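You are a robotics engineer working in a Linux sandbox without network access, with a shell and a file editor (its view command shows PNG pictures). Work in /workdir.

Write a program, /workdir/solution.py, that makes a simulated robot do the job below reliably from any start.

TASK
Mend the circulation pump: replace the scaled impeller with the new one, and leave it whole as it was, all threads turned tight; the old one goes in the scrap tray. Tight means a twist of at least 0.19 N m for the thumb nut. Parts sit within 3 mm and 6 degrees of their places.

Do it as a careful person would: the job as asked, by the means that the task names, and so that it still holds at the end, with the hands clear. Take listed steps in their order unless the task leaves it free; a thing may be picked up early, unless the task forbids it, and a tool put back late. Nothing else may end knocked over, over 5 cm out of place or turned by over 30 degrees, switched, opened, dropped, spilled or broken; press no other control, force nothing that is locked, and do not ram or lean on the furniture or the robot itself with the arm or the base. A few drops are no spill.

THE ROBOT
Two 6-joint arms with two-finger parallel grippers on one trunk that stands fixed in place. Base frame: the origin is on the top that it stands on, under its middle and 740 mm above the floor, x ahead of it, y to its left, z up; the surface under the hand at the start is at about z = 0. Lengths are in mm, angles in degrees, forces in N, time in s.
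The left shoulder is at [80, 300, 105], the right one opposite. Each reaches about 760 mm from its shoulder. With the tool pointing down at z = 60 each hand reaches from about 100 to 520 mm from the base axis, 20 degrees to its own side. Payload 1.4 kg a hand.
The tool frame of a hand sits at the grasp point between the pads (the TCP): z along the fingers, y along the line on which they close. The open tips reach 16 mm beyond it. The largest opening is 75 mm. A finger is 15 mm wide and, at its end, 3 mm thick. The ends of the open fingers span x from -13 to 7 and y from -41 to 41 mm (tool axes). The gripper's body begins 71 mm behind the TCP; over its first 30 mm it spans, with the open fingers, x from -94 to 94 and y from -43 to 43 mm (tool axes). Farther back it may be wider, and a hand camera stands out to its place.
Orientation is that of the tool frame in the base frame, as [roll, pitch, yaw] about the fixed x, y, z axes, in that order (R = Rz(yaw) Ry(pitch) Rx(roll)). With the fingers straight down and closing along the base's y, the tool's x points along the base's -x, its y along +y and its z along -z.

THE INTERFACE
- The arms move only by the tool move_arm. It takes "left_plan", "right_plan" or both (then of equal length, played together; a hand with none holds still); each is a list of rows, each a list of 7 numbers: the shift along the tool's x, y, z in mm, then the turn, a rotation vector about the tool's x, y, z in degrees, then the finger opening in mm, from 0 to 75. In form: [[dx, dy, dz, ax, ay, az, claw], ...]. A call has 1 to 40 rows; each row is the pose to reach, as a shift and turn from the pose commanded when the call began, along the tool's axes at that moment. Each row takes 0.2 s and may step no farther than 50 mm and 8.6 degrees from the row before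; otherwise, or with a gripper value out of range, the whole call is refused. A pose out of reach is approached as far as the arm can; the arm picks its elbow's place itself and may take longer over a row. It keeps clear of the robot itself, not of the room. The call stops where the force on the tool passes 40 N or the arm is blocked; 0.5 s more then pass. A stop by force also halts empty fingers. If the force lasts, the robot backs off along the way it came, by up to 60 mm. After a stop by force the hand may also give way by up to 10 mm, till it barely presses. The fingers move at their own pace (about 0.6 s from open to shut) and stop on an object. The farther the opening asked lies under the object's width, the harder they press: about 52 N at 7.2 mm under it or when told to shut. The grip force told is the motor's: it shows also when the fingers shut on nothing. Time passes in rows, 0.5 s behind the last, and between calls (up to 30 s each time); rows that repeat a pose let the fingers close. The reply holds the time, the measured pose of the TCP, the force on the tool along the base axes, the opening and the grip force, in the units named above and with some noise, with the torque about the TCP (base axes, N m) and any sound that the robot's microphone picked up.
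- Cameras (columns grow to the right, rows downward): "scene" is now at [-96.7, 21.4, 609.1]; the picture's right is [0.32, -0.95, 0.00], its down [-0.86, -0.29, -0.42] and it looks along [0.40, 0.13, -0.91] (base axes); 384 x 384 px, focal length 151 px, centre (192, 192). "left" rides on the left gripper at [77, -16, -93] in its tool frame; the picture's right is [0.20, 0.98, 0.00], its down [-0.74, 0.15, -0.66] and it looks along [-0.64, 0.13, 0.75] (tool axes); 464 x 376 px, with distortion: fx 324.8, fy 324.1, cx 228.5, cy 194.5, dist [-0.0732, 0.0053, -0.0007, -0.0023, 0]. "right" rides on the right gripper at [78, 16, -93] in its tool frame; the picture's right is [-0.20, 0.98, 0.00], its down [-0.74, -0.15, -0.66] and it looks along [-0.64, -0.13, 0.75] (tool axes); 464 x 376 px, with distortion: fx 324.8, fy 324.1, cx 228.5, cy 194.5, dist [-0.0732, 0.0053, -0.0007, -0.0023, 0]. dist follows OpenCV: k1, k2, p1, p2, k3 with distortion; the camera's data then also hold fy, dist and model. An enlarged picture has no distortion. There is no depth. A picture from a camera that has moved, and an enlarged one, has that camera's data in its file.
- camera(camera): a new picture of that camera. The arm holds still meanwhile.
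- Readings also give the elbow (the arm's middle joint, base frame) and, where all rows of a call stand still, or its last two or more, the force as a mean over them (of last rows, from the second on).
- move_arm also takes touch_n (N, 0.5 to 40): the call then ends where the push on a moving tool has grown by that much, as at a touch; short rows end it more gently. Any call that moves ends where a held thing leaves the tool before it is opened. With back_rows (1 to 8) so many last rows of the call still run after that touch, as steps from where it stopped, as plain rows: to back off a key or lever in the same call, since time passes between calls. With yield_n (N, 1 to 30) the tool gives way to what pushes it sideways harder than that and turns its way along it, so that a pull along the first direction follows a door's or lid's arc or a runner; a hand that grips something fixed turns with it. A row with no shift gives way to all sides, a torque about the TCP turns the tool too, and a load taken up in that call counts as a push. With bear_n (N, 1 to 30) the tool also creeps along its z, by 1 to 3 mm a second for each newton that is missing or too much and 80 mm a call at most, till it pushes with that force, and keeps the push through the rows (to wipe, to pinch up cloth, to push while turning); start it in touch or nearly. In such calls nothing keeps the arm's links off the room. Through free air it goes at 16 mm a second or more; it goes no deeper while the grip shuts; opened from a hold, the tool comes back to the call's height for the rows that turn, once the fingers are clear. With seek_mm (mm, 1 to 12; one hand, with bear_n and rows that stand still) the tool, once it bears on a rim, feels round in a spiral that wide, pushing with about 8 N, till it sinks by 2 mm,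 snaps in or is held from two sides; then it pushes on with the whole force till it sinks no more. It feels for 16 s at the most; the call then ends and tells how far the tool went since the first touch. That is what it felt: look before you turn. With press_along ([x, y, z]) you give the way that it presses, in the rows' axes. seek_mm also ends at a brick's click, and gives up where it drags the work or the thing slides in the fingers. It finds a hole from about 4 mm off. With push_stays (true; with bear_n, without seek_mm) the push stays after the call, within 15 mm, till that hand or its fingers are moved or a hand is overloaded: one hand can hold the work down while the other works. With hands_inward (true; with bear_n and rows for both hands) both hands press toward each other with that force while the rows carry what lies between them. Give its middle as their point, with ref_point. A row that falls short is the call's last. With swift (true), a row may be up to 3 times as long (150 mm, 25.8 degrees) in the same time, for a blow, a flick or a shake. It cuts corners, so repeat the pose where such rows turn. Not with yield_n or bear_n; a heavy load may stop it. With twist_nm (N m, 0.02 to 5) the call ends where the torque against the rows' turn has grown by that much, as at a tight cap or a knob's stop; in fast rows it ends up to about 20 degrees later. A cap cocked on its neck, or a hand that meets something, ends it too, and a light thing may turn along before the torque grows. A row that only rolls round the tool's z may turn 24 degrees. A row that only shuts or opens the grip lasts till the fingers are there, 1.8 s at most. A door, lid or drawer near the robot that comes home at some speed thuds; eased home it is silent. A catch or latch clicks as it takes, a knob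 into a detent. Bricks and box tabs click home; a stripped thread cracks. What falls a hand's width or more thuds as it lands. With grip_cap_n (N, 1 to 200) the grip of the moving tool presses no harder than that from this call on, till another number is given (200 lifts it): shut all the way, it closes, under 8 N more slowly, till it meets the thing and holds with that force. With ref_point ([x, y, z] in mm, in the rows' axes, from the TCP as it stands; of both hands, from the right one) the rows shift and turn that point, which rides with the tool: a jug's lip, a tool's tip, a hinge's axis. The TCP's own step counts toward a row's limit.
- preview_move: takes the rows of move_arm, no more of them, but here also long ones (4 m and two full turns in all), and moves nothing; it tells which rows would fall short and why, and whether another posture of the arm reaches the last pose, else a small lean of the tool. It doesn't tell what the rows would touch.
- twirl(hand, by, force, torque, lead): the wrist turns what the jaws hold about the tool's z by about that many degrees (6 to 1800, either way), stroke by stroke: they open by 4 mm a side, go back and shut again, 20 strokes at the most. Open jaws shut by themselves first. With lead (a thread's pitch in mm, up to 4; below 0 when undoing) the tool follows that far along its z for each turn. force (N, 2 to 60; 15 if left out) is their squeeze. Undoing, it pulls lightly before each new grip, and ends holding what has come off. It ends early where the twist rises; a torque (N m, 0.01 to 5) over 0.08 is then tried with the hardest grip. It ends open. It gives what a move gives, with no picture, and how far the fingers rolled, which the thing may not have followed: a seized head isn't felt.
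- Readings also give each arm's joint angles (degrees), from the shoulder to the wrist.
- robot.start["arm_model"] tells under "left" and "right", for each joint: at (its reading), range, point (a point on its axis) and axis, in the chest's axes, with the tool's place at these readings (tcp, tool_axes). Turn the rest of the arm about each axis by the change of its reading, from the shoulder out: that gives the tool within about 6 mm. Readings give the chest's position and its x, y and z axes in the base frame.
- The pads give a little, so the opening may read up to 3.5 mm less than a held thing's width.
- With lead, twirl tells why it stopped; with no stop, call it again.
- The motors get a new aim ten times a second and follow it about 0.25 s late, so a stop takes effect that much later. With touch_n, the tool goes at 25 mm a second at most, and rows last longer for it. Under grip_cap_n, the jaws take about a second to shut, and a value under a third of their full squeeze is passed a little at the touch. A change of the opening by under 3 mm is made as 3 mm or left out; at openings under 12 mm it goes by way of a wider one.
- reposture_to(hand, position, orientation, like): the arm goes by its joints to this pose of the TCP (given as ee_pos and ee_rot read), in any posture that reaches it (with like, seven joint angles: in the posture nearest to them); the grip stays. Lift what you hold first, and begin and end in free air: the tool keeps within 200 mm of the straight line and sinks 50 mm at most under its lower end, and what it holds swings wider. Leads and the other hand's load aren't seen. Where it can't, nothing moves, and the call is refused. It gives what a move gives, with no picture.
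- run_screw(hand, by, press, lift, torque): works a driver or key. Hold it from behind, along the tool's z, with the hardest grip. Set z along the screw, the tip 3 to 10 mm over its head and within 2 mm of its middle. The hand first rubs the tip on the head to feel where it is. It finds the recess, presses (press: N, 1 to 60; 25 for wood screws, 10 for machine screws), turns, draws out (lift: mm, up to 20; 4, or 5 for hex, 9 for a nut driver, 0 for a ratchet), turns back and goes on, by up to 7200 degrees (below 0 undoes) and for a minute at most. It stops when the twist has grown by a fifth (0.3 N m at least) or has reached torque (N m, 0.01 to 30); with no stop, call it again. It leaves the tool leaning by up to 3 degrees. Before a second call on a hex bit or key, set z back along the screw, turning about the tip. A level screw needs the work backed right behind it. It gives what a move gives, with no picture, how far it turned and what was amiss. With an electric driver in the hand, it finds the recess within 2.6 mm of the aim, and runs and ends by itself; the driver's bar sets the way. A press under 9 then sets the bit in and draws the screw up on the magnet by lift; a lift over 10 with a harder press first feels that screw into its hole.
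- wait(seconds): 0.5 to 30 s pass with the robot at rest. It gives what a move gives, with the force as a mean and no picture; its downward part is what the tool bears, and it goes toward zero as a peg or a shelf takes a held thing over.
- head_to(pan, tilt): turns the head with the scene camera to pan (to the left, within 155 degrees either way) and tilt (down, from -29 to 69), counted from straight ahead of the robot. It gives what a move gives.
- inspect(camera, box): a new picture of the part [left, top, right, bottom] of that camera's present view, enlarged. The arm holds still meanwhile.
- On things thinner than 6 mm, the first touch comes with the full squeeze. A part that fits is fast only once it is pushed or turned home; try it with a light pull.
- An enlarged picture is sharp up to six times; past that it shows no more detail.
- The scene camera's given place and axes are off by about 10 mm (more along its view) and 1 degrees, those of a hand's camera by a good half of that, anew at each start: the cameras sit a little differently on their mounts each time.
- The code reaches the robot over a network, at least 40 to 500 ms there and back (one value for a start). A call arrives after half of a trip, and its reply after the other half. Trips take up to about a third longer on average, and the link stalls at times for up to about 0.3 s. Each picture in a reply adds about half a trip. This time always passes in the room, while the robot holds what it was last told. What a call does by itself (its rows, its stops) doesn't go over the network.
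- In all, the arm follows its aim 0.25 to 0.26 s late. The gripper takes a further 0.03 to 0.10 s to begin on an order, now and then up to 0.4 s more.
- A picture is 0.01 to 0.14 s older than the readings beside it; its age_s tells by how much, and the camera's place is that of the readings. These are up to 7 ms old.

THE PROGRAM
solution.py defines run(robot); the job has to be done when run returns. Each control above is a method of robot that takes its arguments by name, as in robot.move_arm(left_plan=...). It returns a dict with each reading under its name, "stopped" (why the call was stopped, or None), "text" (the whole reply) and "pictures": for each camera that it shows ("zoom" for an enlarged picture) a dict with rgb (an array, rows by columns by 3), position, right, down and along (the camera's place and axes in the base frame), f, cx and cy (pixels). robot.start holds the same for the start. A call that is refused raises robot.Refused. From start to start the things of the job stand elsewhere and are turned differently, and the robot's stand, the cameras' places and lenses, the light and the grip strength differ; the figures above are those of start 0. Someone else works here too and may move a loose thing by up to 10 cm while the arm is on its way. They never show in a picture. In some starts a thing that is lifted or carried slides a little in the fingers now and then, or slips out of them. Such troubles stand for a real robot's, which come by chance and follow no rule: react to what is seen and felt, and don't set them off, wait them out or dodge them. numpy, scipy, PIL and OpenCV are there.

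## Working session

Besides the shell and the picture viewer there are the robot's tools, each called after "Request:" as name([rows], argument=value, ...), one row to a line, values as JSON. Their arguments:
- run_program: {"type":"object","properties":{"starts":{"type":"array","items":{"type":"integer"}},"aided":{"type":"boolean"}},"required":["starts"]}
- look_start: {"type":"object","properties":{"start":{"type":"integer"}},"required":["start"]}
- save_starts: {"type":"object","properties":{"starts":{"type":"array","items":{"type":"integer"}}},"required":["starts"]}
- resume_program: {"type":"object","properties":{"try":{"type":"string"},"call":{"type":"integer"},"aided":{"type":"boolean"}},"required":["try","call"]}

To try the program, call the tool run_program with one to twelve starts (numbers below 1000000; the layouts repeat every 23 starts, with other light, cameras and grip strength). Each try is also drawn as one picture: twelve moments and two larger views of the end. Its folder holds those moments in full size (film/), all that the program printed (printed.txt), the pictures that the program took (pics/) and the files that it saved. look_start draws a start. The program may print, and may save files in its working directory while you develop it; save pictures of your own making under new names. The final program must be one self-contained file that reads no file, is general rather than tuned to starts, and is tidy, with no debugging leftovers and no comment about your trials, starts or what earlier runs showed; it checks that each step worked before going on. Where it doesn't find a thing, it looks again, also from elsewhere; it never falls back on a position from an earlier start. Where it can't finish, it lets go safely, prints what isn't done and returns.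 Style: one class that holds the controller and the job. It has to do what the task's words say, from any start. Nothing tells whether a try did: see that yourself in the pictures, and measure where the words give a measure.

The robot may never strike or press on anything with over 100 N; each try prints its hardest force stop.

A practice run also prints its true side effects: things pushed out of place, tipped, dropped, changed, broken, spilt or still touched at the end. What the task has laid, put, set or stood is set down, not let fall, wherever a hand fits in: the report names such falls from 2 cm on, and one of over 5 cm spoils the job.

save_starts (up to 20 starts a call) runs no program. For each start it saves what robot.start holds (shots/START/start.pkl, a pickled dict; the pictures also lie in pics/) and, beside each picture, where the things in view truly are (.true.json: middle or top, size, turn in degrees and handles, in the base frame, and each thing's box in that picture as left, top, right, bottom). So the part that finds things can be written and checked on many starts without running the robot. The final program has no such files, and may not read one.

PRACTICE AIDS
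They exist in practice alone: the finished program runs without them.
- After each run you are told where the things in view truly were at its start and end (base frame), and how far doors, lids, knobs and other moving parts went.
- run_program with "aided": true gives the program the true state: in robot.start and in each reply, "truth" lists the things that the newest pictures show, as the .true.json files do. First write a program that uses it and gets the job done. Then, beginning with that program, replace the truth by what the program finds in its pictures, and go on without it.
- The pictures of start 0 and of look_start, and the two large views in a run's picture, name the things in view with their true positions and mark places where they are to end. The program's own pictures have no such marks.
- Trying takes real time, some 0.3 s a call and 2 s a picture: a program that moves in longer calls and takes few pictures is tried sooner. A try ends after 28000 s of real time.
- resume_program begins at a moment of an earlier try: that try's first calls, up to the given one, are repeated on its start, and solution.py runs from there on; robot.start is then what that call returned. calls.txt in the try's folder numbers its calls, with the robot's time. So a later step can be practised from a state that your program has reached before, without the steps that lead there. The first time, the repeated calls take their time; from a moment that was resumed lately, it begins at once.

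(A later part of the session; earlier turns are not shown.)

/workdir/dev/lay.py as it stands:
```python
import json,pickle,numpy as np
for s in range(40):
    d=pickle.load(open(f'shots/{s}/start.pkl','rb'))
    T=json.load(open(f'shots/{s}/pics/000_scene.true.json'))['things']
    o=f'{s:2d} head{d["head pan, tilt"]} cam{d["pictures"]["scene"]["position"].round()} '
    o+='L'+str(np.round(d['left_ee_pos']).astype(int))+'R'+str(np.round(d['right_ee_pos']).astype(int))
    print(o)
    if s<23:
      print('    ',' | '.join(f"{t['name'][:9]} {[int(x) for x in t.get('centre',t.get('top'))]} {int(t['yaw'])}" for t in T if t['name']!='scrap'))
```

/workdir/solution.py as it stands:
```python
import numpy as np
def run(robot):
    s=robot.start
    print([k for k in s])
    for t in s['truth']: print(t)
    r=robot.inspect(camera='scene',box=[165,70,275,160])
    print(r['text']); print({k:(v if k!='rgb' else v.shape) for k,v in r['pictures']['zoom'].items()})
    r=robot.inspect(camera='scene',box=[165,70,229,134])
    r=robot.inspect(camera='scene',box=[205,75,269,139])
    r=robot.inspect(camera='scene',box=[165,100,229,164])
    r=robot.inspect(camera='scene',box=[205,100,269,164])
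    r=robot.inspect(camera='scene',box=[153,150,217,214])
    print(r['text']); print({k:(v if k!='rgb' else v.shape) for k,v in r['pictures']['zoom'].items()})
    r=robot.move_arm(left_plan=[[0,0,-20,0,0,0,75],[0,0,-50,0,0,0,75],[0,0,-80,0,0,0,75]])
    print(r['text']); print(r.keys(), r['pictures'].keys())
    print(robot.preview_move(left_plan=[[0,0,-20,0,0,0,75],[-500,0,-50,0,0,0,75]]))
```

```bash
cd /workdir/runs/004_start9; ls -R .; cat printed.txt | cut -c1-400 | tail -75; cat calls.txt
```

```text
.:
calls.txt
film
film.png
pics
printed.txt
solution.py

./film:
00_0s.png
01_0s.png
02_0s.png
03_0s.png
04_0s.png
05_0s.png
06_5s.png
07_5s.png
08_5s.png
09_5s.png
10_5s.png
11_5s.png

./pics:
000_left.json
000_left.png
000_right.json
000_right.png
000_scene.json
000_scene.png
001_zoom.json
001_zoom.png
002_zoom.json
002_zoom.png
003_zoom.json
003_zoom.png
004_zoom.json
004_zoom.png
005_zoom.json
005_zoom.png
006_zoom.json
006_zoom.png
['stopped', 'text', 't', 'left_ee_pos', 'left_ee_rot', 'left_force', 'left_moment', 'left_gripper_width', 'left_gripper_force', 'left_joint angles', 'left_elbow', 'right_ee_pos', 'right_ee_rot', 'right_force', 'right_moment', 'right_gripper_width', 'right_gripper_force', 'right_joint angles', 'right_elbow', 'chest position', 'chest axes', 'head pan, tilt', 'truth', 'pictures', 'arm_model']
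{'name': 'pump motor', 'centre': [280.0, 113.0, 57.0], 'size': [170.0, 120.0, 113.0], 'yaw': -101.0, 'tilt': 0, 'foot_top_z': [0.0, 113.0]}
{'name': 'new impeller', 'centre': [280.0, 316.0, 18.0], 'size': [42.0, 42.0, 28.0], 'yaw': -91.0, 'tilt': 0, 'foot_top_z': [4.0, 32.0]}
{'name': 'pump cover', 'centre': [276.0, 114.0, 105.0], 'size': [156.0, 76.0, 47.0], 'yaw': -101.0, 'tilt': 0, 'foot_top_z': [82.0, 129.0]}
{'name': 'thumb nut', 'centre': [288.0, 181.0, 109.0], 'size': [26.0, 26.0, 16.0], 'yaw': -101.0, 'tilt': 0, 'foot_top_z': [101.0, 117.0]}
{'name': 'thumb nut', 'centre': [263.0, 47.0, 109.0], 'size': [26.0, 26.0, 16.0], 'yaw': -101.0, 'tilt': 0, 'foot_top_z': [101.0, 117.0]}
{'name': 'scrap', 'top': [399.0, -205.0, 4.0], 'size': [134.0, 134.0], 'yaw': -95.0}
{'name': 'parts tray', 'centre': [371.0, 374.0, 6.0], 'size': [250.0, 310.0, 12.0], 'yaw': -91.0, 'tilt': 0, 'foot_top_z': [0.0, 12.0]}
{'name': 'scrap tray', 'centre': [399.0, -205.0, 13.0], 'size': [140.0, 140.0, 25.0], 'yaw': -95.0, 'tilt': 0, 'foot_top_z': [0.0, 25.0]}
{'name': 'leaflet', 'centre': [635.0, 50.0, 133.0], 'size': [420.0, 193.0, 265.0], 'yaw': -90.0, 'tilt': 0, 'foot_top_z': [0.0, 265.0]}
3.49 times; it has an f, cx and cy of its own
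{'position': array([-87.5,  15. , 615.4]), 'right': array([ 0.2026, -0.9793,  0.    ]), 'down': array([-0.8487, -0.1756, -0.4988]), 'along': array([ 0.4885,  0.101 , -0.8667]), 'f': 534.6, 'cx': 94.3, 'cy': 460.8, 'age_s': 0.047, 'rgb': (384, 384, 3)}
6.00 times; it has an f, cx and cy of its own
{'position': array([-87.5,  15. , 615.4]), 'right': array([ 0.2026, -0.9793,  0.    ]), 'down': array([-0.8487, -0.1756, -0.4988]), 'along': array([ 0.4885,  0.101 , -0.8667]), 'f': 918.9, 'cx': 234.0, 'cy': 252.0, 'age_s': 0.033, 'rgb': (384, 384, 3)}
t: 4.3
left_ee_pos: [396.8, 296.1, 150.2]
left_ee_rot: [-179.8, -0.5, 179.9]
left_force: [-3.7, -0.3, -2.8]
left_moment: [0.0, -0.03, 0.01]
left_gripper_width: 75.0
left_gripper_force: 0.1
left_joint angles: [0.5, 25.9, 0.0, 67.0, 87.6, 89.8, 0.4]
left_elbow: [195.1, 299.0, 342.9]
left hand out of reach, approached as far as the arm can: row 2 (row 2: joint 4 at its end (1 is at the shoulder); short by 15.0 mm and 0.0 degrees)
right_ee_pos: [396.4, -296.7, 121.7]
right_ee_rot: [179.8, -1.6, -180.0]
right_force: [1.0, 1.1, 0.0]
right_moment: [-0.03, -0.01, 0.02]
right_gripper_width: 75.0
right_gripper_force: 0.0
right_joint angles: [0.4, 25.9, 0.0, 73.7, 82.0, 89.7, 0.4]
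right_elbow: [195.9, -299.0, 342.1]
left joints allow a turn about the tool's z of: [120.0, -120.0]
chest position: [0.0, 0.2, 105.1]
chest axes: [[1.0, 0.0, 0.0], [0.0, 1.0, 0.0], [0.0, 0.0, 1.0]]
head pan, tilt: [11.7, 60.1]
dict_keys(['stopped', 'text', 't', 'left_ee_pos', 'left_ee_rot', 'left_force', 'left_moment', 'left_gripper_width', 'left_gripper_force', 'left_joint angles', 'left_elbow', 'left hand out of reach, approached as far as the arm can', 'right_ee_pos', 'right_ee_rot', 'right_force', 'right_moment', 'right_gripper_width', 'right_gripper_force', 'right_joint angles', 'right_elbow', "left joints allow a 
{'stopped': None, 'text': 'left hand would fall short: row 1, 2 (row 1: joint 4 at its end (1 is at the shoulder); short by 19.0 mm and 0.0 degrees; no clear posture reaches the last pose from here)', 'left hand would fall short': 'row 1, 2 (row 1: joint 4 at its end (1 is at the shoulder); short by 19.0 mm and 0.0 degrees; no clear posture reaches the last pose from here)', 'truth': [{'name': 'pu
1 0.2 s inspect
2 0.8 s inspect
3 1.3 s inspect
4 1.9 s inspect
5 2.4 s inspect
6 2.8 s inspect
7 4.3 s move_arm
8 4.7 s preview_move
```

View /workdir/runs/004_start9/film.png

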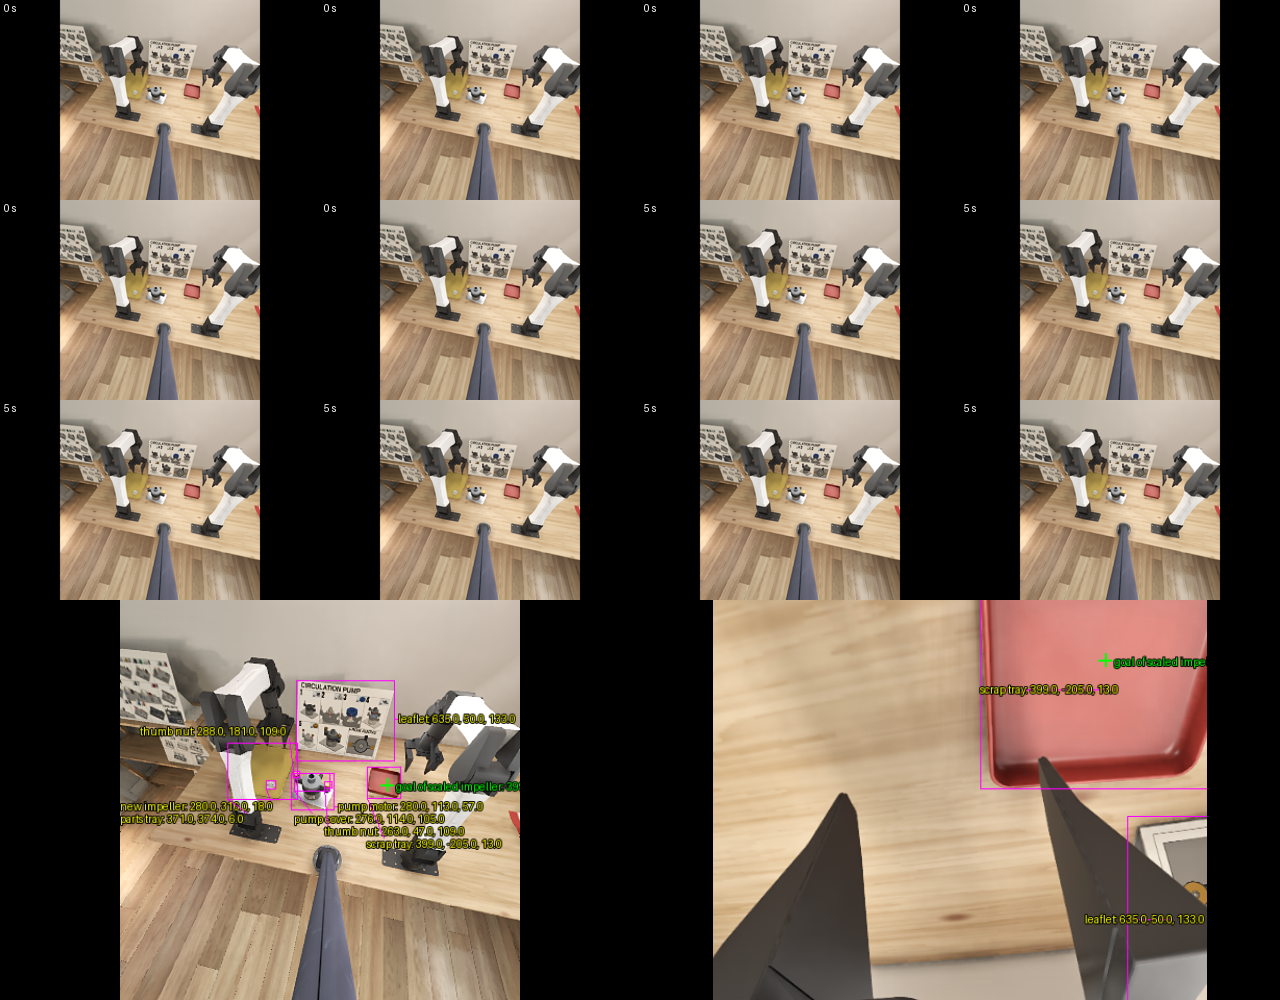

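```bash
cd /workdir/runs/004_start9/pics; python3 -c "
import cv2,numpy as np
im=[cv2.resize(cv2.imread(f'00{i}_zoom.png'),None,fx=2,fy=2,interpolation=cv2.INTER_CUBIC) for i in range(1,7)]
cv2.imwrite('/workdir/dev/m.png',np.vstack([np.hstack(im[1:3]),np.hstack(im[3:5])]))
cv2.imwrite('/workdir/dev/m2.png',np.hstack([im[0],im[5]]))
"
```

```text
(no output)
```

View /workdir/dev/m.png

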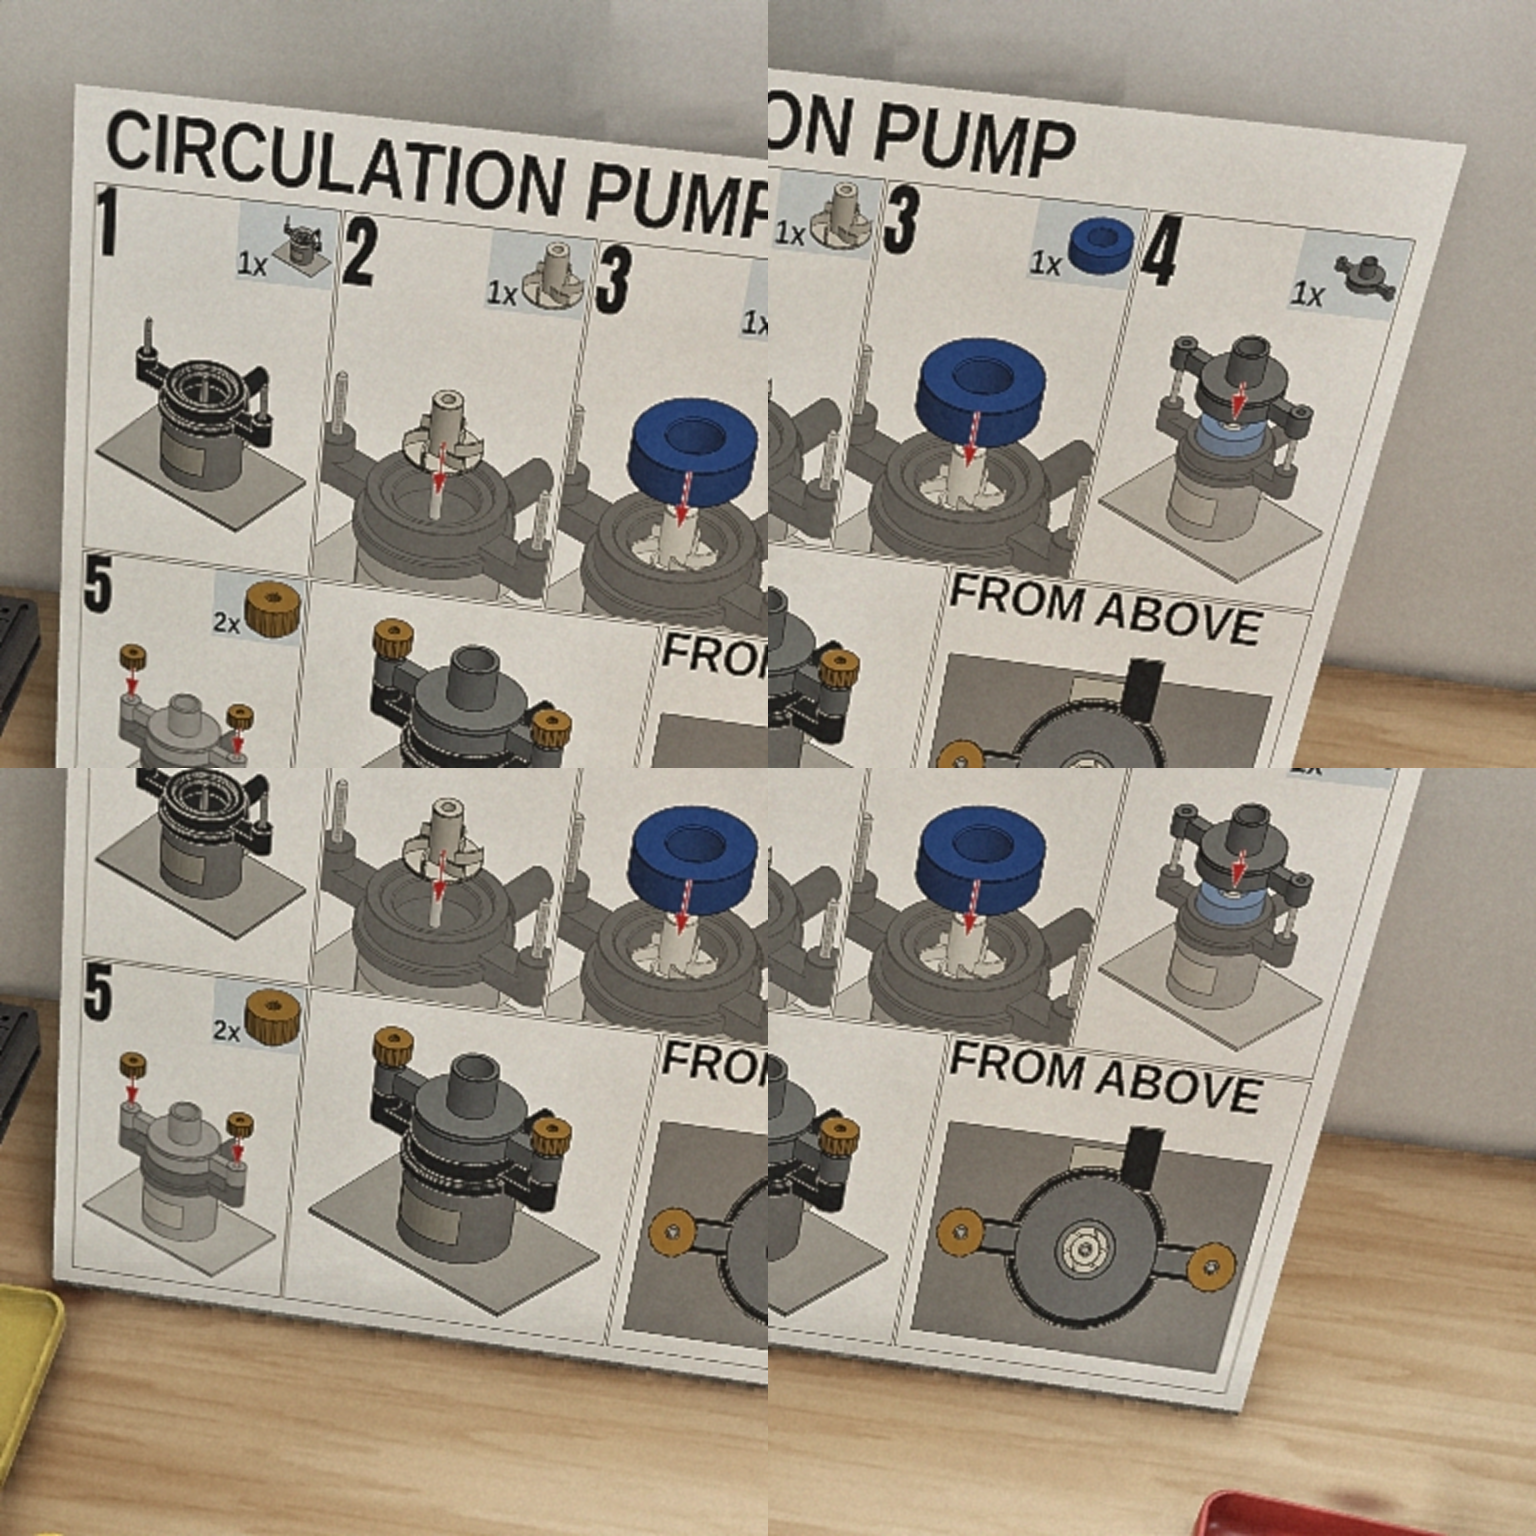

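View /workdir/dev/m2.png

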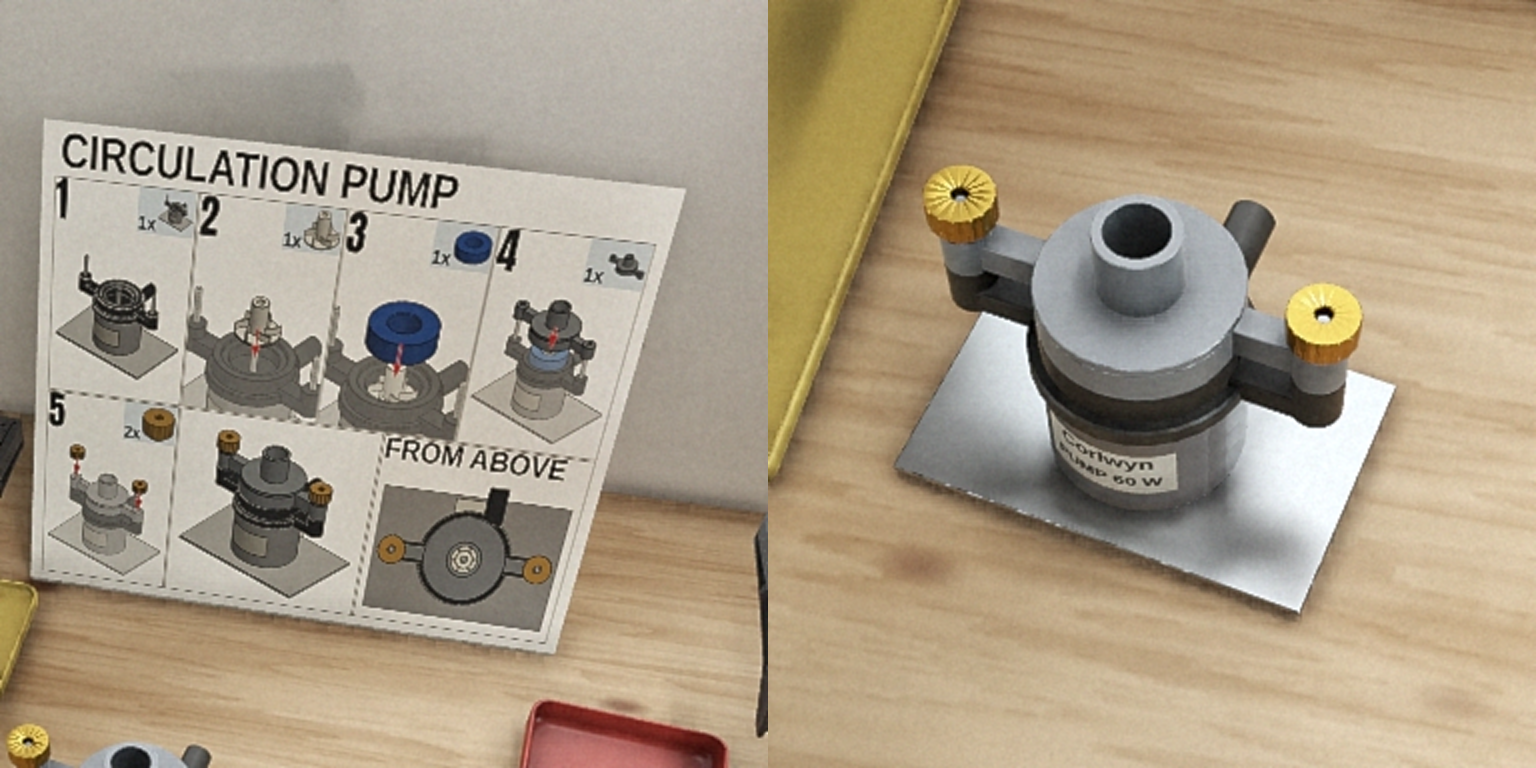

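```bash
cd /workdir
python3 - <<'E'
import json,glob
seen={}
for f in glob.glob('shots/*/pics/*.true.json'):
    for t in json.load(open(f))['things']:
        k=(t['name'],str(t['size']),str(t.get('foot_top_z')))
        seen[k]=seen.get(k,0)+1
for k in sorted(seen): print(k,seen[k])
import numpy as np
for s in range(23):
    T={}
    for f in glob.glob(f'shots/{s}/pics/*.true.json'):
        for t in json.load(open(f))['things']: T[t['name']]=t
    for f in glob.glob(f'shots/{s+23}/pics/*.true.json'):
        for t in json.load(open(f))['things']: T.setdefault(t['name'],t)
    o=f'{s:2d} '
    for n in ['pump cover','new impeller','scrap tray','parts tray','leaflet']:
        if n in T:
            c=np.array(T[n]['centre'][:2]); dl=c-[60,300]; dr=c-[60,-300]
            o+=f"{n[:7]} L{np.hypot(*dl):4.0f}@{np.degrees(np.arctan2(dl[1],dl[0])):4.0f} "+(f"R{np.hypot(*dr):4.0f}" if n in('pump cover','scrap tray') else '')+' | '
        else: o+=' -- | '
    print(o)
E
cat > dev/kin.py <<'E'
import numpy as np,pickle
from scipy.spatial.transform import Rotation as Rot
from scipy.optimize import least_squares
class Arm:
    def __init__(s,m,chest=(0,0,105)):
        i=[0,1,3,4,5,6]
        s.at=np.array(m['at'])[i]; s.rng=np.array(m['range'])[i]; s.pt=np.array(m['point'])[i]+chest
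        s.ax=np.array(m['axis'])[i]; s.ax/=np.linalg.norm(s.ax,axis=1)[:,None]
        s.p=np.array(m['tcp'])+chest; s.R=Rot.from_matrix(np.array(m['tool_axes']).T).as_matrix()
    def fk(s,q):
        p=s.p.copy();R=s.R.copy()
        for j in range(5,-1,-1):
            M=Rot.from_rotvec(s.ax[j]*np.radians(q[j]-s.at[j])).as_matrix()
            p=s.pt[j]+M@(p-s.pt[j]);R=M@R
        return p,R
    def ik(s,p,R,q0=None):
        q0=s.at if q0 is None else q0
        def f(q):
            a,B=s.fk(q); return np.r_[a-p,200*Rot.from_matrix(B@R.T).as_rotvec()]
        r=least_squares(f,q0); return r.x,np.abs(r.fun).max()
if __name__=='__main__':
    d=pickle.load(open('/workdir/shots/0/start.pkl','rb'))
    A=Arm(d['arm_model']['left'])
    for q in ([0,0,90,0,90,0],[0,0,0,0,90,0]):
        p,R=A.fk(q);print(q,p.round(1),R.round(3).tolist())
    for pitch in (0,5,10,15,20,30):
        R=Rot.from_euler('xyz',[180,pitch,180],degrees=True).as_matrix()
        o=f'pitch {pitch}: '
        for r in range(130,620,40):
            q=A.at;zm=None
            for z in range(0,330,5):
                q,e=A.ik(np.array([60+r,300,z]),R,q)
                if e<.1 and (q>=A.rng[:,0]).all() and (q<=A.rng[:,1]).all(): zm=z
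            o+=f'{r}:{zm} '
        print(o)
E
python3 dev/kin.py
```

```text
[0, 0, 90, 0, 90, 0] [565.3 300.1 384.9] [[-0.0, 0.0, 1.0], [0.0, 1.0, -0.0], [-1.0, 0.0, -0.0]]
[0, 0, 0, 0, 90, 0] [ 64.2 300.1 854.4] [[1.0, -0.0, 0.0], [0.0, 1.0, -0.0], [-0.0, 0.0, 1.0]]
pitch 0: 130:160 170:170 210:175 250:175 290:170 330:155 370:135 410:100 450:50 490:None 530:None 570:None 610:None 
pitch 5: 130:175 170:185 210:195 250:195 290:190 330:180 370:160 410:135 450:90 490:15 530:None 570:None 610:None 
pitch 10: 130:185 170:200 210:210 250:215 290:215 330:205 370:190 410:165 450:125 490:65 530:None 570:None 610:None 
pitch 15: 130:200 170:220 210:230 250:235 290:235 330:230 370:215 410:195 450:160 490:110 530:20 570:None 610:None 
pitch 20: 130:215 170:235 210:250 250:255 290:260 330:255 370:240 410:220 450:190 490:150 530:80 570:None 610:None 
pitch 30: 130:250 170:275 210:290 250:300 290:305 330:300 370:290 410:275 450:250 490:215 530:160 570:90 610:None Traceback (most recent call last):
  File "<stdin>", line 5, in <module>
KeyError: 'size'
```

```bash
cd /workdir; python3 - <<'E'
import json,glob
seen={}
for f in glob.glob('shots/*/pics/*.true.json'):
    for t in json.load(open(f))['things']:
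        k=(t['name'],str(t.get('size')),str(t.get('foot_top_z')))
        seen[k]=seen.get(k,0)+1
        if 'size' not in t: ex=t
for k in sorted(seen): print(k,seen[k])
print(ex)
import numpy as np
for s in range(23):
    T={}
    for f in glob.glob(f'shots/{s}/pics/*.true.json'):
        for t in json.load(open(f))['things']: T[t['name']]=t
    for f in glob.glob(f'shots/{s+23}/pics/*.true.json'):
        for t in json.load(open(f))['things']: T.setdefault(t['name'],t)
    o=f'{s:2d} '
    for n in ['pump cover','new impeller','scrap tray','parts tray','leaflet']:
        if n in T:
            c=np.array(T[n]['centre'][:2]); dl=c-[60,300]; dr=c-[60,-300]
            o+=f"{n[:7]} L{np.hypot(*dl):4.0f}@{np.degrees(np.arctan2(dl[1],dl[0])):4.0f} "+(f"R{np.hypot(*dr):4.0f}" if n in('pump cover','scrap tray') else '')
            if n=='pump cover':
                a=np.radians(T[n]['yaw']);u=np.array([np.cos(a),np.sin(a)])*68
                o+=f" nuts {np.hypot(*(dl+u)):.0f} {np.hypot(*(dl-u)):.0f} rel {(T[n]['yaw']-np.degrees(np.arctan2(dl[1],dl[0])))%180:.0f}"
            o+=' | '
        else: o+=' -- | '
    print(o)
E
```

```text
('guide ring', '[58.0, 58.0, 17.0]', '[79.0, 96.0]') 15
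('leaflet', '[420.0, 193.0, 265.0]', '[0.0, 265.0]') 120
('new impeller', '[42.0, 42.0, 28.0]', '[4.0, 32.0]') 108
('parts tray', '[250.0, 310.0, 12.0]', '[0.0, 12.0]') 114
('pump cover', '[156.0, 76.0, 47.0]', '[82.0, 129.0]') 120
('pump motor', '[170.0, 120.0, 113.0]', '[0.0, 113.0]') 120
('scaled impeller', '[42.0, 42.0, 28.0]', '[68.0, 96.0]') 12
('scrap', '[134.0, 134.0]', 'None') 120
('scrap tray', '[140.0, 140.0, 25.0]', '[0.0, 25.0]') 114
('tea towel', 'None', 'None') 3
('thumb nut', '[26.0, 26.0, 16.0]', '[101.0, 117.0]') 210
{'name': 'tea towel', 'centre': [84.0, -550.0, 12.0], 'corners': [[212.0, -677.0, 1.0], [209.0, -445.0, 1.0], [-59.0, -411.0, 1.0], [-40.0, -654.0, 1.0]], 'top_z': 45.0, 'own_corners': [[-59.0, -411.0, 1.0], [-40.0, -654.0, 1.0], [212.0, -677.0, 1.0], [209.0, -445.0, 1.0]], 'lies_open': 0.48}
 0 pump co L 248@ -22 R 557 nuts 229 283 rel 66 | new imp L 380@   7  | scrap t L 385@ -65 R 299 | parts t L 488@   6  | leaflet L 606@ -41  | 
 1 pump co L 361@ -30 R 525 nuts 372 361 rel 95 | new imp L 444@   8  | scrap t L 398@ -67 R 280 | parts t L 549@   4  | leaflet L 597@ -43  | 
 2 pump co L 305@ -44 R 446 nuts 307 318 rel 85 | new imp L 374@   6  | scrap t L 394@ -74 R 246 | parts t L 478@   2  | leaflet L 606@ -41  | 
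 3 pump co L 333@  -8 R 642 nuts 265 400 rel 175 | new imp L 438@  18  | scrap t L 309@ -65 R 347 |  -- | leaflet L 573@ -30  | 
 4 pump co L 234@  -5 R 623 nuts 197 283 rel 49 | new imp L 405@  16  | scrap t L 263@ -62 R 387 | parts t L 505@  11  | leaflet L 563@ -35  | 
 5 pump co L 295@ -24 R 552 nuts 245 351 rel 38 | new imp L 426@  17  | scrap t L 336@ -72 R 300 | parts t L 525@  11  | leaflet L 563@ -35  | 
 6 pump co L 394@ -23 R 574 nuts 390 409 rel 82 | new imp L 426@  10  | scrap t L 347@ -59 R 350 | parts t L 532@   8  | leaflet L 612@ -36  | 
 7 pump co L 225@  -9 R 606 nuts 261 205 rel 115 | new imp L 213@  73  | scrap t L 281@ -55 R 402 | parts t L 310@  62  | leaflet L 425@   0  | 
 8 pump co L 255@ -22 R 559 nuts 208 310 rel 41 | new imp L 413@  17  | scrap t L 319@ -68 R 326 | parts t L 516@  13  | leaflet L 563@ -35  | 
 9 pump co L 285@ -41 R 467 nuts 324 258 rel 120 | new imp L 221@   4  | scrap t L 608@ -56 R 352 | parts t L 320@  13  | leaflet L 627@ -23  | 
10 pump co L 285@  -5 R 641 nuts 238 339 rel 41 | new imp L 444@  20  | scrap t L 307@ -58 R 376 | parts t L 546@  16  | leaflet L 573@ -30  | 
11 pump co L 388@ -26 R 552 nuts 417 369 rel 111 | new imp L 441@  13  | scrap t L 368@ -66 R 302 | parts t L 541@   9  | leaflet L 612@ -36  | 
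12 pump co L 305@ -26 R 541 nuts 338 284 rel 114 | new imp L 480@  12  | scrap t L 379@ -67 R 292 | parts t L 563@   5  | leaflet L 602@ -43  | 
13 pump co L 370@ -21 R 579 nuts 366 387 rel 81 | new imp L 421@   8  | scrap t L 368@ -68 R 292 | parts t L 524@   4  | leaflet L 612@ -36  | 
14 pump co L 312@   7 R 708 nuts 244 380 rel 176 |  -- | scrap t L 366@ -46 R 424 | parts t L 659@  10  | leaflet L 607@ -32  | 
15 pump co L 344@ -39 R 468 nuts 360 342 rel 98 | new imp L 214@   5  | scrap t L 581@ -58 R 329 | parts t L 311@  15  | leaflet L 627@ -23  | 
16 pump co L 189@  34 R 723 nuts 173 224 rel 67 | new imp L 326@  81  |  -- | parts t L 409@  70  | leaflet L 428@   7  | 
17 pump co L 198@   1 R 635 nuts 181 234 rel 66 | new imp L 389@  14  | scrap t L 337@ -68 R 315 | parts t L 490@   9  | leaflet L 563@ -35  | 
18 pump co L 322@ -27 R 538 nuts 270 378 rel 37 | new imp L 392@   7  | scrap t L 360@ -64 R 317 | parts t L 496@   3  | leaflet L 612@ -36  | 
19 pump co L 289@  -9 R 622 nuts 254 334 rel 53 | new imp L 448@  21  | scrap t L 300@ -62 R 365 | parts t L 541@  14  | leaflet L 573@ -30  | 
20 pump co L 394@ -27 R 546 nuts 336 455 rel 28 | new imp L 399@   7  | scrap t L 368@ -62 R 324 | parts t L 501@   3  | leaflet L 616@ -36  | 
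21 pump co L 354@ -23 R 566 nuts 345 375 rel 77 | new imp L 423@  10  | scrap t L 367@ -60 R 337 | parts t L 531@  10  | leaflet L 622@ -32  | 
22 pump co L 315@ -10 R 627 nuts 247 383 rel 2 |  -- | scrap t L 372@ -51 R 392 | parts t L 600@  13  | leaflet L 635@ -27  | 
```

```bash
cd /workdir
cat > dev/base0.py <<'E'
import numpy as np, pickle, cv2, time
from scipy.spatial.transform import Rotation as Rot
def rot(v): return Rot.from_rotvec(np.radians(v)).as_matrix()
def rv(M): return np.degrees(Rot.from_matrix(M).as_rotvec())
DOWN=np.diag([-1.,1,-1])
class B:
    def __init__(s,robot):
        s.robot=robot; s.r=robot.start; s.log=[]; s.grip={'left':75,'right':75}
        s.truth={}; s.note(robot.start,'start')
    def note(s,r,tag):
        if 'left_ee_pos' in r: s.r=r
        for t in r.get('truth',[]): s.truth[t['name']]=t
        s.log.append((tag,{k:v for k,v in r.items() if k!='text'}))
        return r
    def pose(s,h='left'):
        return np.array(s.r[h+'_ee_pos'],float),Rot.from_euler('xyz',s.r[h+'_ee_rot'],degrees=True).as_matrix()
    def rows(s,rows,h='left',**k):
        r=s.robot.move_arm(**{h+'_plan':[[float(x) for x in a] for a in rows]},**k)
        s.grip[h]=rows[-1][6]
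        return s.note(r,('move',h,rows[-1],k))
    def go(s,p,R=None,h='left',grip=None,step=30,hold=1,**k):
        p0,R0=s.pose(h); R=R0 if R is None else R
        d=R0.T@(np.array(p)-p0); a=rv(R0.T@R); g=s.grip[h] if grip is None else grip
        n=int(min(38,max(1,np.ceil(np.linalg.norm(d)/step),np.ceil(np.linalg.norm(a)/7))))
        rows=[[*(d*i/n),*(a*i/n),g] for i in range(1,n+1)]; rows+=[rows[-1]]*hold
        return s.rows(rows,h,**k)
    def settle(s,p,R,h='left',n=3,**k):
        for i in range(n):
            s.go(p,R,h,**k); q,Q=s.pose(h)
            if np.linalg.norm(q-p)<.5 and np.linalg.norm(rv(Q@R.T))<.4: break
    def show(s,tag='',h='left'):
        r=s.r; print(tag,r['t'],r[h+'_ee_pos'],r[h+'_ee_rot'],'F',r[h+'_force'],'M',r[h+'_moment'],'w',r[h+'_gripper_width'],r[h+'_gripper_force'],'q',r[h+'_joint angles'],r['stopped'] or '',[f'{k}: {v}' for k,v in r.items() if not(k.startswith(('left_','right_','chest','head','left joints','right joints')) or k in('t','text','stopped','pictures','truth','arm_model'))] or '')
    def cam(s,c='left',tag=''):
        r=s.robot.camera(camera=c); s.note(r,('cam',c,tag)); return r['pictures'][c]
    def zoom(s,c,box,tag=''):
        r=s.robot.inspect(camera=c,box=[int(x) for x in box]); s.note(r,('zoom',c,tag)); return r['pictures']['zoom']
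    def save(s): pickle.dump(s.log,open('log.pkl','wb'))
    def az(s,p): return np.degrees(np.arctan2(p[1]-300,p[0]-60))
    def ori(s,p,pitch=0,spin=0,side=0):
        return rot([0,0,s.az(p)])@rot([0,-pitch,0])@rot([side,0,0])@rot([0,0,spin])@DOWN
E
cat > dev/e1.py <<'E'
def run(robot):
    b=B(robot); c=np.array(b.truth['pump cover']['centre'],float)
    p,R=b.pose()
    b.go([300,300,165],DOWN); b.show()
    for g in (75,50,26,12,0,75):
        b.rows([[0,0,0,0,0,0,g]]*3); b.show('g'); r=b.cam('left',g)
    print(b.log[-1][1].keys())
    for ax in range(3):
        for d in [1]*5+[-1]*9+[1]*4:
            v=[0]*6+[75]; v[ax]=d
            b.rows([v]); b.show(f'ax{ax} {d}')
    u=(c[:2]-[60,300]); u=np.r_[u/np.linalg.norm(u),0]
    for dz,dr,pitch,spin in [(165,0,0,0),(165,30,0,0),(165,60,5,0),(200,60,15,0),(200,0,15,0),(230,0,20,0),(165,0,0,45),(165,0,0,90),(165,0,0,0),(165,0,0,-45),(165,0,0,-90),(165,0,0,0)]:
        p=np.r_[c[:2],dz]+u*dr
        b.settle(p,b.ori(p,pitch,spin)); b.show(f'pose {p.round(1)}'); b.cam('left')
    b.cam('scene')
    b.save()
E
cat dev/base0.py dev/e1.py > solution.py
```

```text
(no output)
```

Request:
run_program(starts=[9], aided=true)

```text
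start 9: the program ran to its end; ended at 136 s after 113 calls; force stops 0; side effects: none; picture: runs/005_start9/film.png
truly, at the start (base frame, mm): pump motor middle [280.0, 113.0, 57.0], turned -101.0 degrees; new impeller middle [280.0, 316.0, 18.0], turned -91.0 degrees; pump cover middle [276.0, 114.0, 105.0], turned -101.0 degrees; thumb nut middle [288.0, 181.0, 109.0], turned -101.0 degrees; thumb nut middle [263.0, 47.0, 109.0], turned -101.0 degrees; scrap top [399.0, -205.0, 4.0], turned -95.0 degrees; parts tray middle [371.0, 374.0, 6.0], turned -91.0 degrees; scrap tray middle [399.0, -205.0, 13.0], turned -95.0 degrees; leaflet middle [635.0, 50.0, 133.0], turned -90.0 degrees
truly, at the end (base frame, mm): pump motor middle [280.0, 113.0, 57.0], turned -101.0 degrees; new impeller middle [280.0, 316.0, 18.0], turned -91.0 degrees; guide ring middle [276.0, 114.0, 88.0], turned -101.0 degrees; pump cover middle [276.0, 114.0, 105.0], turned -101.0 degrees; thumb nut middle [288.0, 181.0, 109.0], turned -101.0 degrees; thumb nut middle [263.0, 47.0, 109.0], turned -101.0 degrees; scaled impeller middle [276.0, 114.0, 82.0], turned -101.0 degrees; scrap top [399.0, -205.0, 4.0], turned -95.0 degrees; scrap tray middle [399.0, -205.0, 13.0], turned -95.0 degrees; parts tray middle [371.0, 374.0, 6.0], turned -91.0 degrees; leaflet middle [635.0, 50.0, 133.0], turned -90.0 degrees
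5.1, 89.8, 0.1]  
ax2 1 72.1 [300.3, 300.0, 168.2] [-179.8, 0.3, -179.8] F [0.4, -0.6, 0.6] M [0.02, 0.02, 0.0] w 75.0 0.0 q [-0.1, 3.1, 0.0, 91.6, 85.1, 89.8, 0.1]  
ax2 1 73.2 [299.9, 299.8, 166.7] [-179.8, 0.1, -179.8] F [-0.3, -0.3, 1.2] M [0.02, 0.04, 0.0] w 75.0 0.0 q [-0.1, 3.1, 0.0, 92.0, 84.9, 89.8, 0.0]  
ax2 1 74.3 [299.3, 300.1, 165.5] [-179.8, 0.0, -179.8] F [0.8, 0.8, 1.2] M [-0.01, 0.05, -0.02] w 75.0 0.0 q [-0.1, 3.0, 0.0, 92.3, 84.7, 89.8, 0.0]  
pose [276. 114. 165.] 79.2 [276.1, 113.3, 166.4] [-180.0, 0.2, 138.9] F [2.9, -1.4, 2.3] M [-0.02, 0.0, 0.0] w 75.0 0.1 q [40.9, 13.3, 0.0, 80.2, 86.3, 90.0, -0.2]  
pose [298.7  94.4 165. ] 83.5 [298.6, 94.7, 162.6] [179.9, 0.2, 139.4] F [-1.4, -0.2, -0.7] M [0.01, -0.03, -0.04] w 75.0 0.1 q [40.7, 20.1, 0.0, 72.2, 87.5, 90.1, 0.2]  
pose [321.5  74.8 165. ] 88.2 [321.0, 74.1, 165.4] [-179.9, 5.1, 139.5] F [1.6, -1.4, 1.3] M [0.0, 0.01, 0.01] w 75.0 0.0 q [40.8, 22.9, 0.0, 67.0, 85.0, 90.0, 0.3]  
pose [321.5  74.8 200. ] 92.8 [322.1, 74.5, 200.0] [-180.0, 15.3, 139.4] F [1.3, -0.7, 0.6] M [0.03, 0.04, -0.01] w 75.0 0.1 q [40.7, 14.6, 0.0, 70.0, 80.1, 90.1, 0.1]  
pose [276. 114. 200.] 97.7 [275.9, 114.2, 199.9] [-180.0, 15.0, 139.3] F [0.5, 0.4, 0.4] M [0.01, 0.03, -0.02] w 75.0 0.1 q [40.7, 0.9, 0.0, 85.7, 78.3, 90.0, 0.0]  
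pose [276. 114. 230.] 101.0 [275.9, 114.2, 230.4] [-179.9, 20.1, 139.4] F [-1.3, 0.5, -1.1] M [-0.01, -0.04, 0.03] w 75.0 0.0 q [40.7, -1.5, 0.0, 81.4, 80.0, 89.9, 0.1]  
pose [276. 114. 165.] 106.5 [274.9, 115.0, 164.4] [179.9, -0.2, -175.8] F [-0.1, 0.1, -0.9] M [0.04, -0.02, -0.05] w 75.0 0.0 q [35.1, 10.6, 0.0, 84.1, 85.6, 89.9, 39.3]  
pose [276. 114. 165.] 112.0 [276.7, 114.1, 165.1] [-179.9, -0.1, -130.4] F [-0.2, -0.8, 0.4] M [0.03, 0.0, -0.03] w 75.0 0.1 q [31.8, 4.1, 0.0, 91.2, 84.6, 89.9, 81.4]  
pose [276. 114. 165.] 118.8 [276.3, 113.9, 165.2] [180.0, 0.0, 139.1] F [-0.4, -0.2, 0.3] M [0.02, -0.02, 0.05] w 75.0 0.1 q [40.7, 13.4, 0.0, 80.4, 86.3, 90.0, -0.2]  
pose [276. 114. 165.] 124.3 [275.7, 114.1, 165.7] [179.7, 0.2, 94.0] F [-1.6, 1.8, -2.6] M [-0.01, -0.01, 0.0] w 75.0 0.0 q [46.5, 10.3, 0.0, 84.0, 85.4, 90.1, -39.6]  
pose [276. 114. 165.] 127.4 [276.1, 114.2, 164.7] [-179.9, -0.1, 49.6] F [-1.4, 2.0, -2.4] M [-0.01, -0.03, 0.0] w 75.0 0.1 q [49.5, 4.3, 0.0, 91.2, 84.7, 90.1, -80.9]  
pose [276. 114. 165.] 134.3 [275.4, 115.0, 162.7] [-179.9, -0.5, 139.6] F [1.0, -0.8, 1.5] M [-0.02, -0.02, -0.01] w 75.0 0.0 q [40.6, 13.4, 0.0, 81.1, 86.0, 89.9, 0.2]
```

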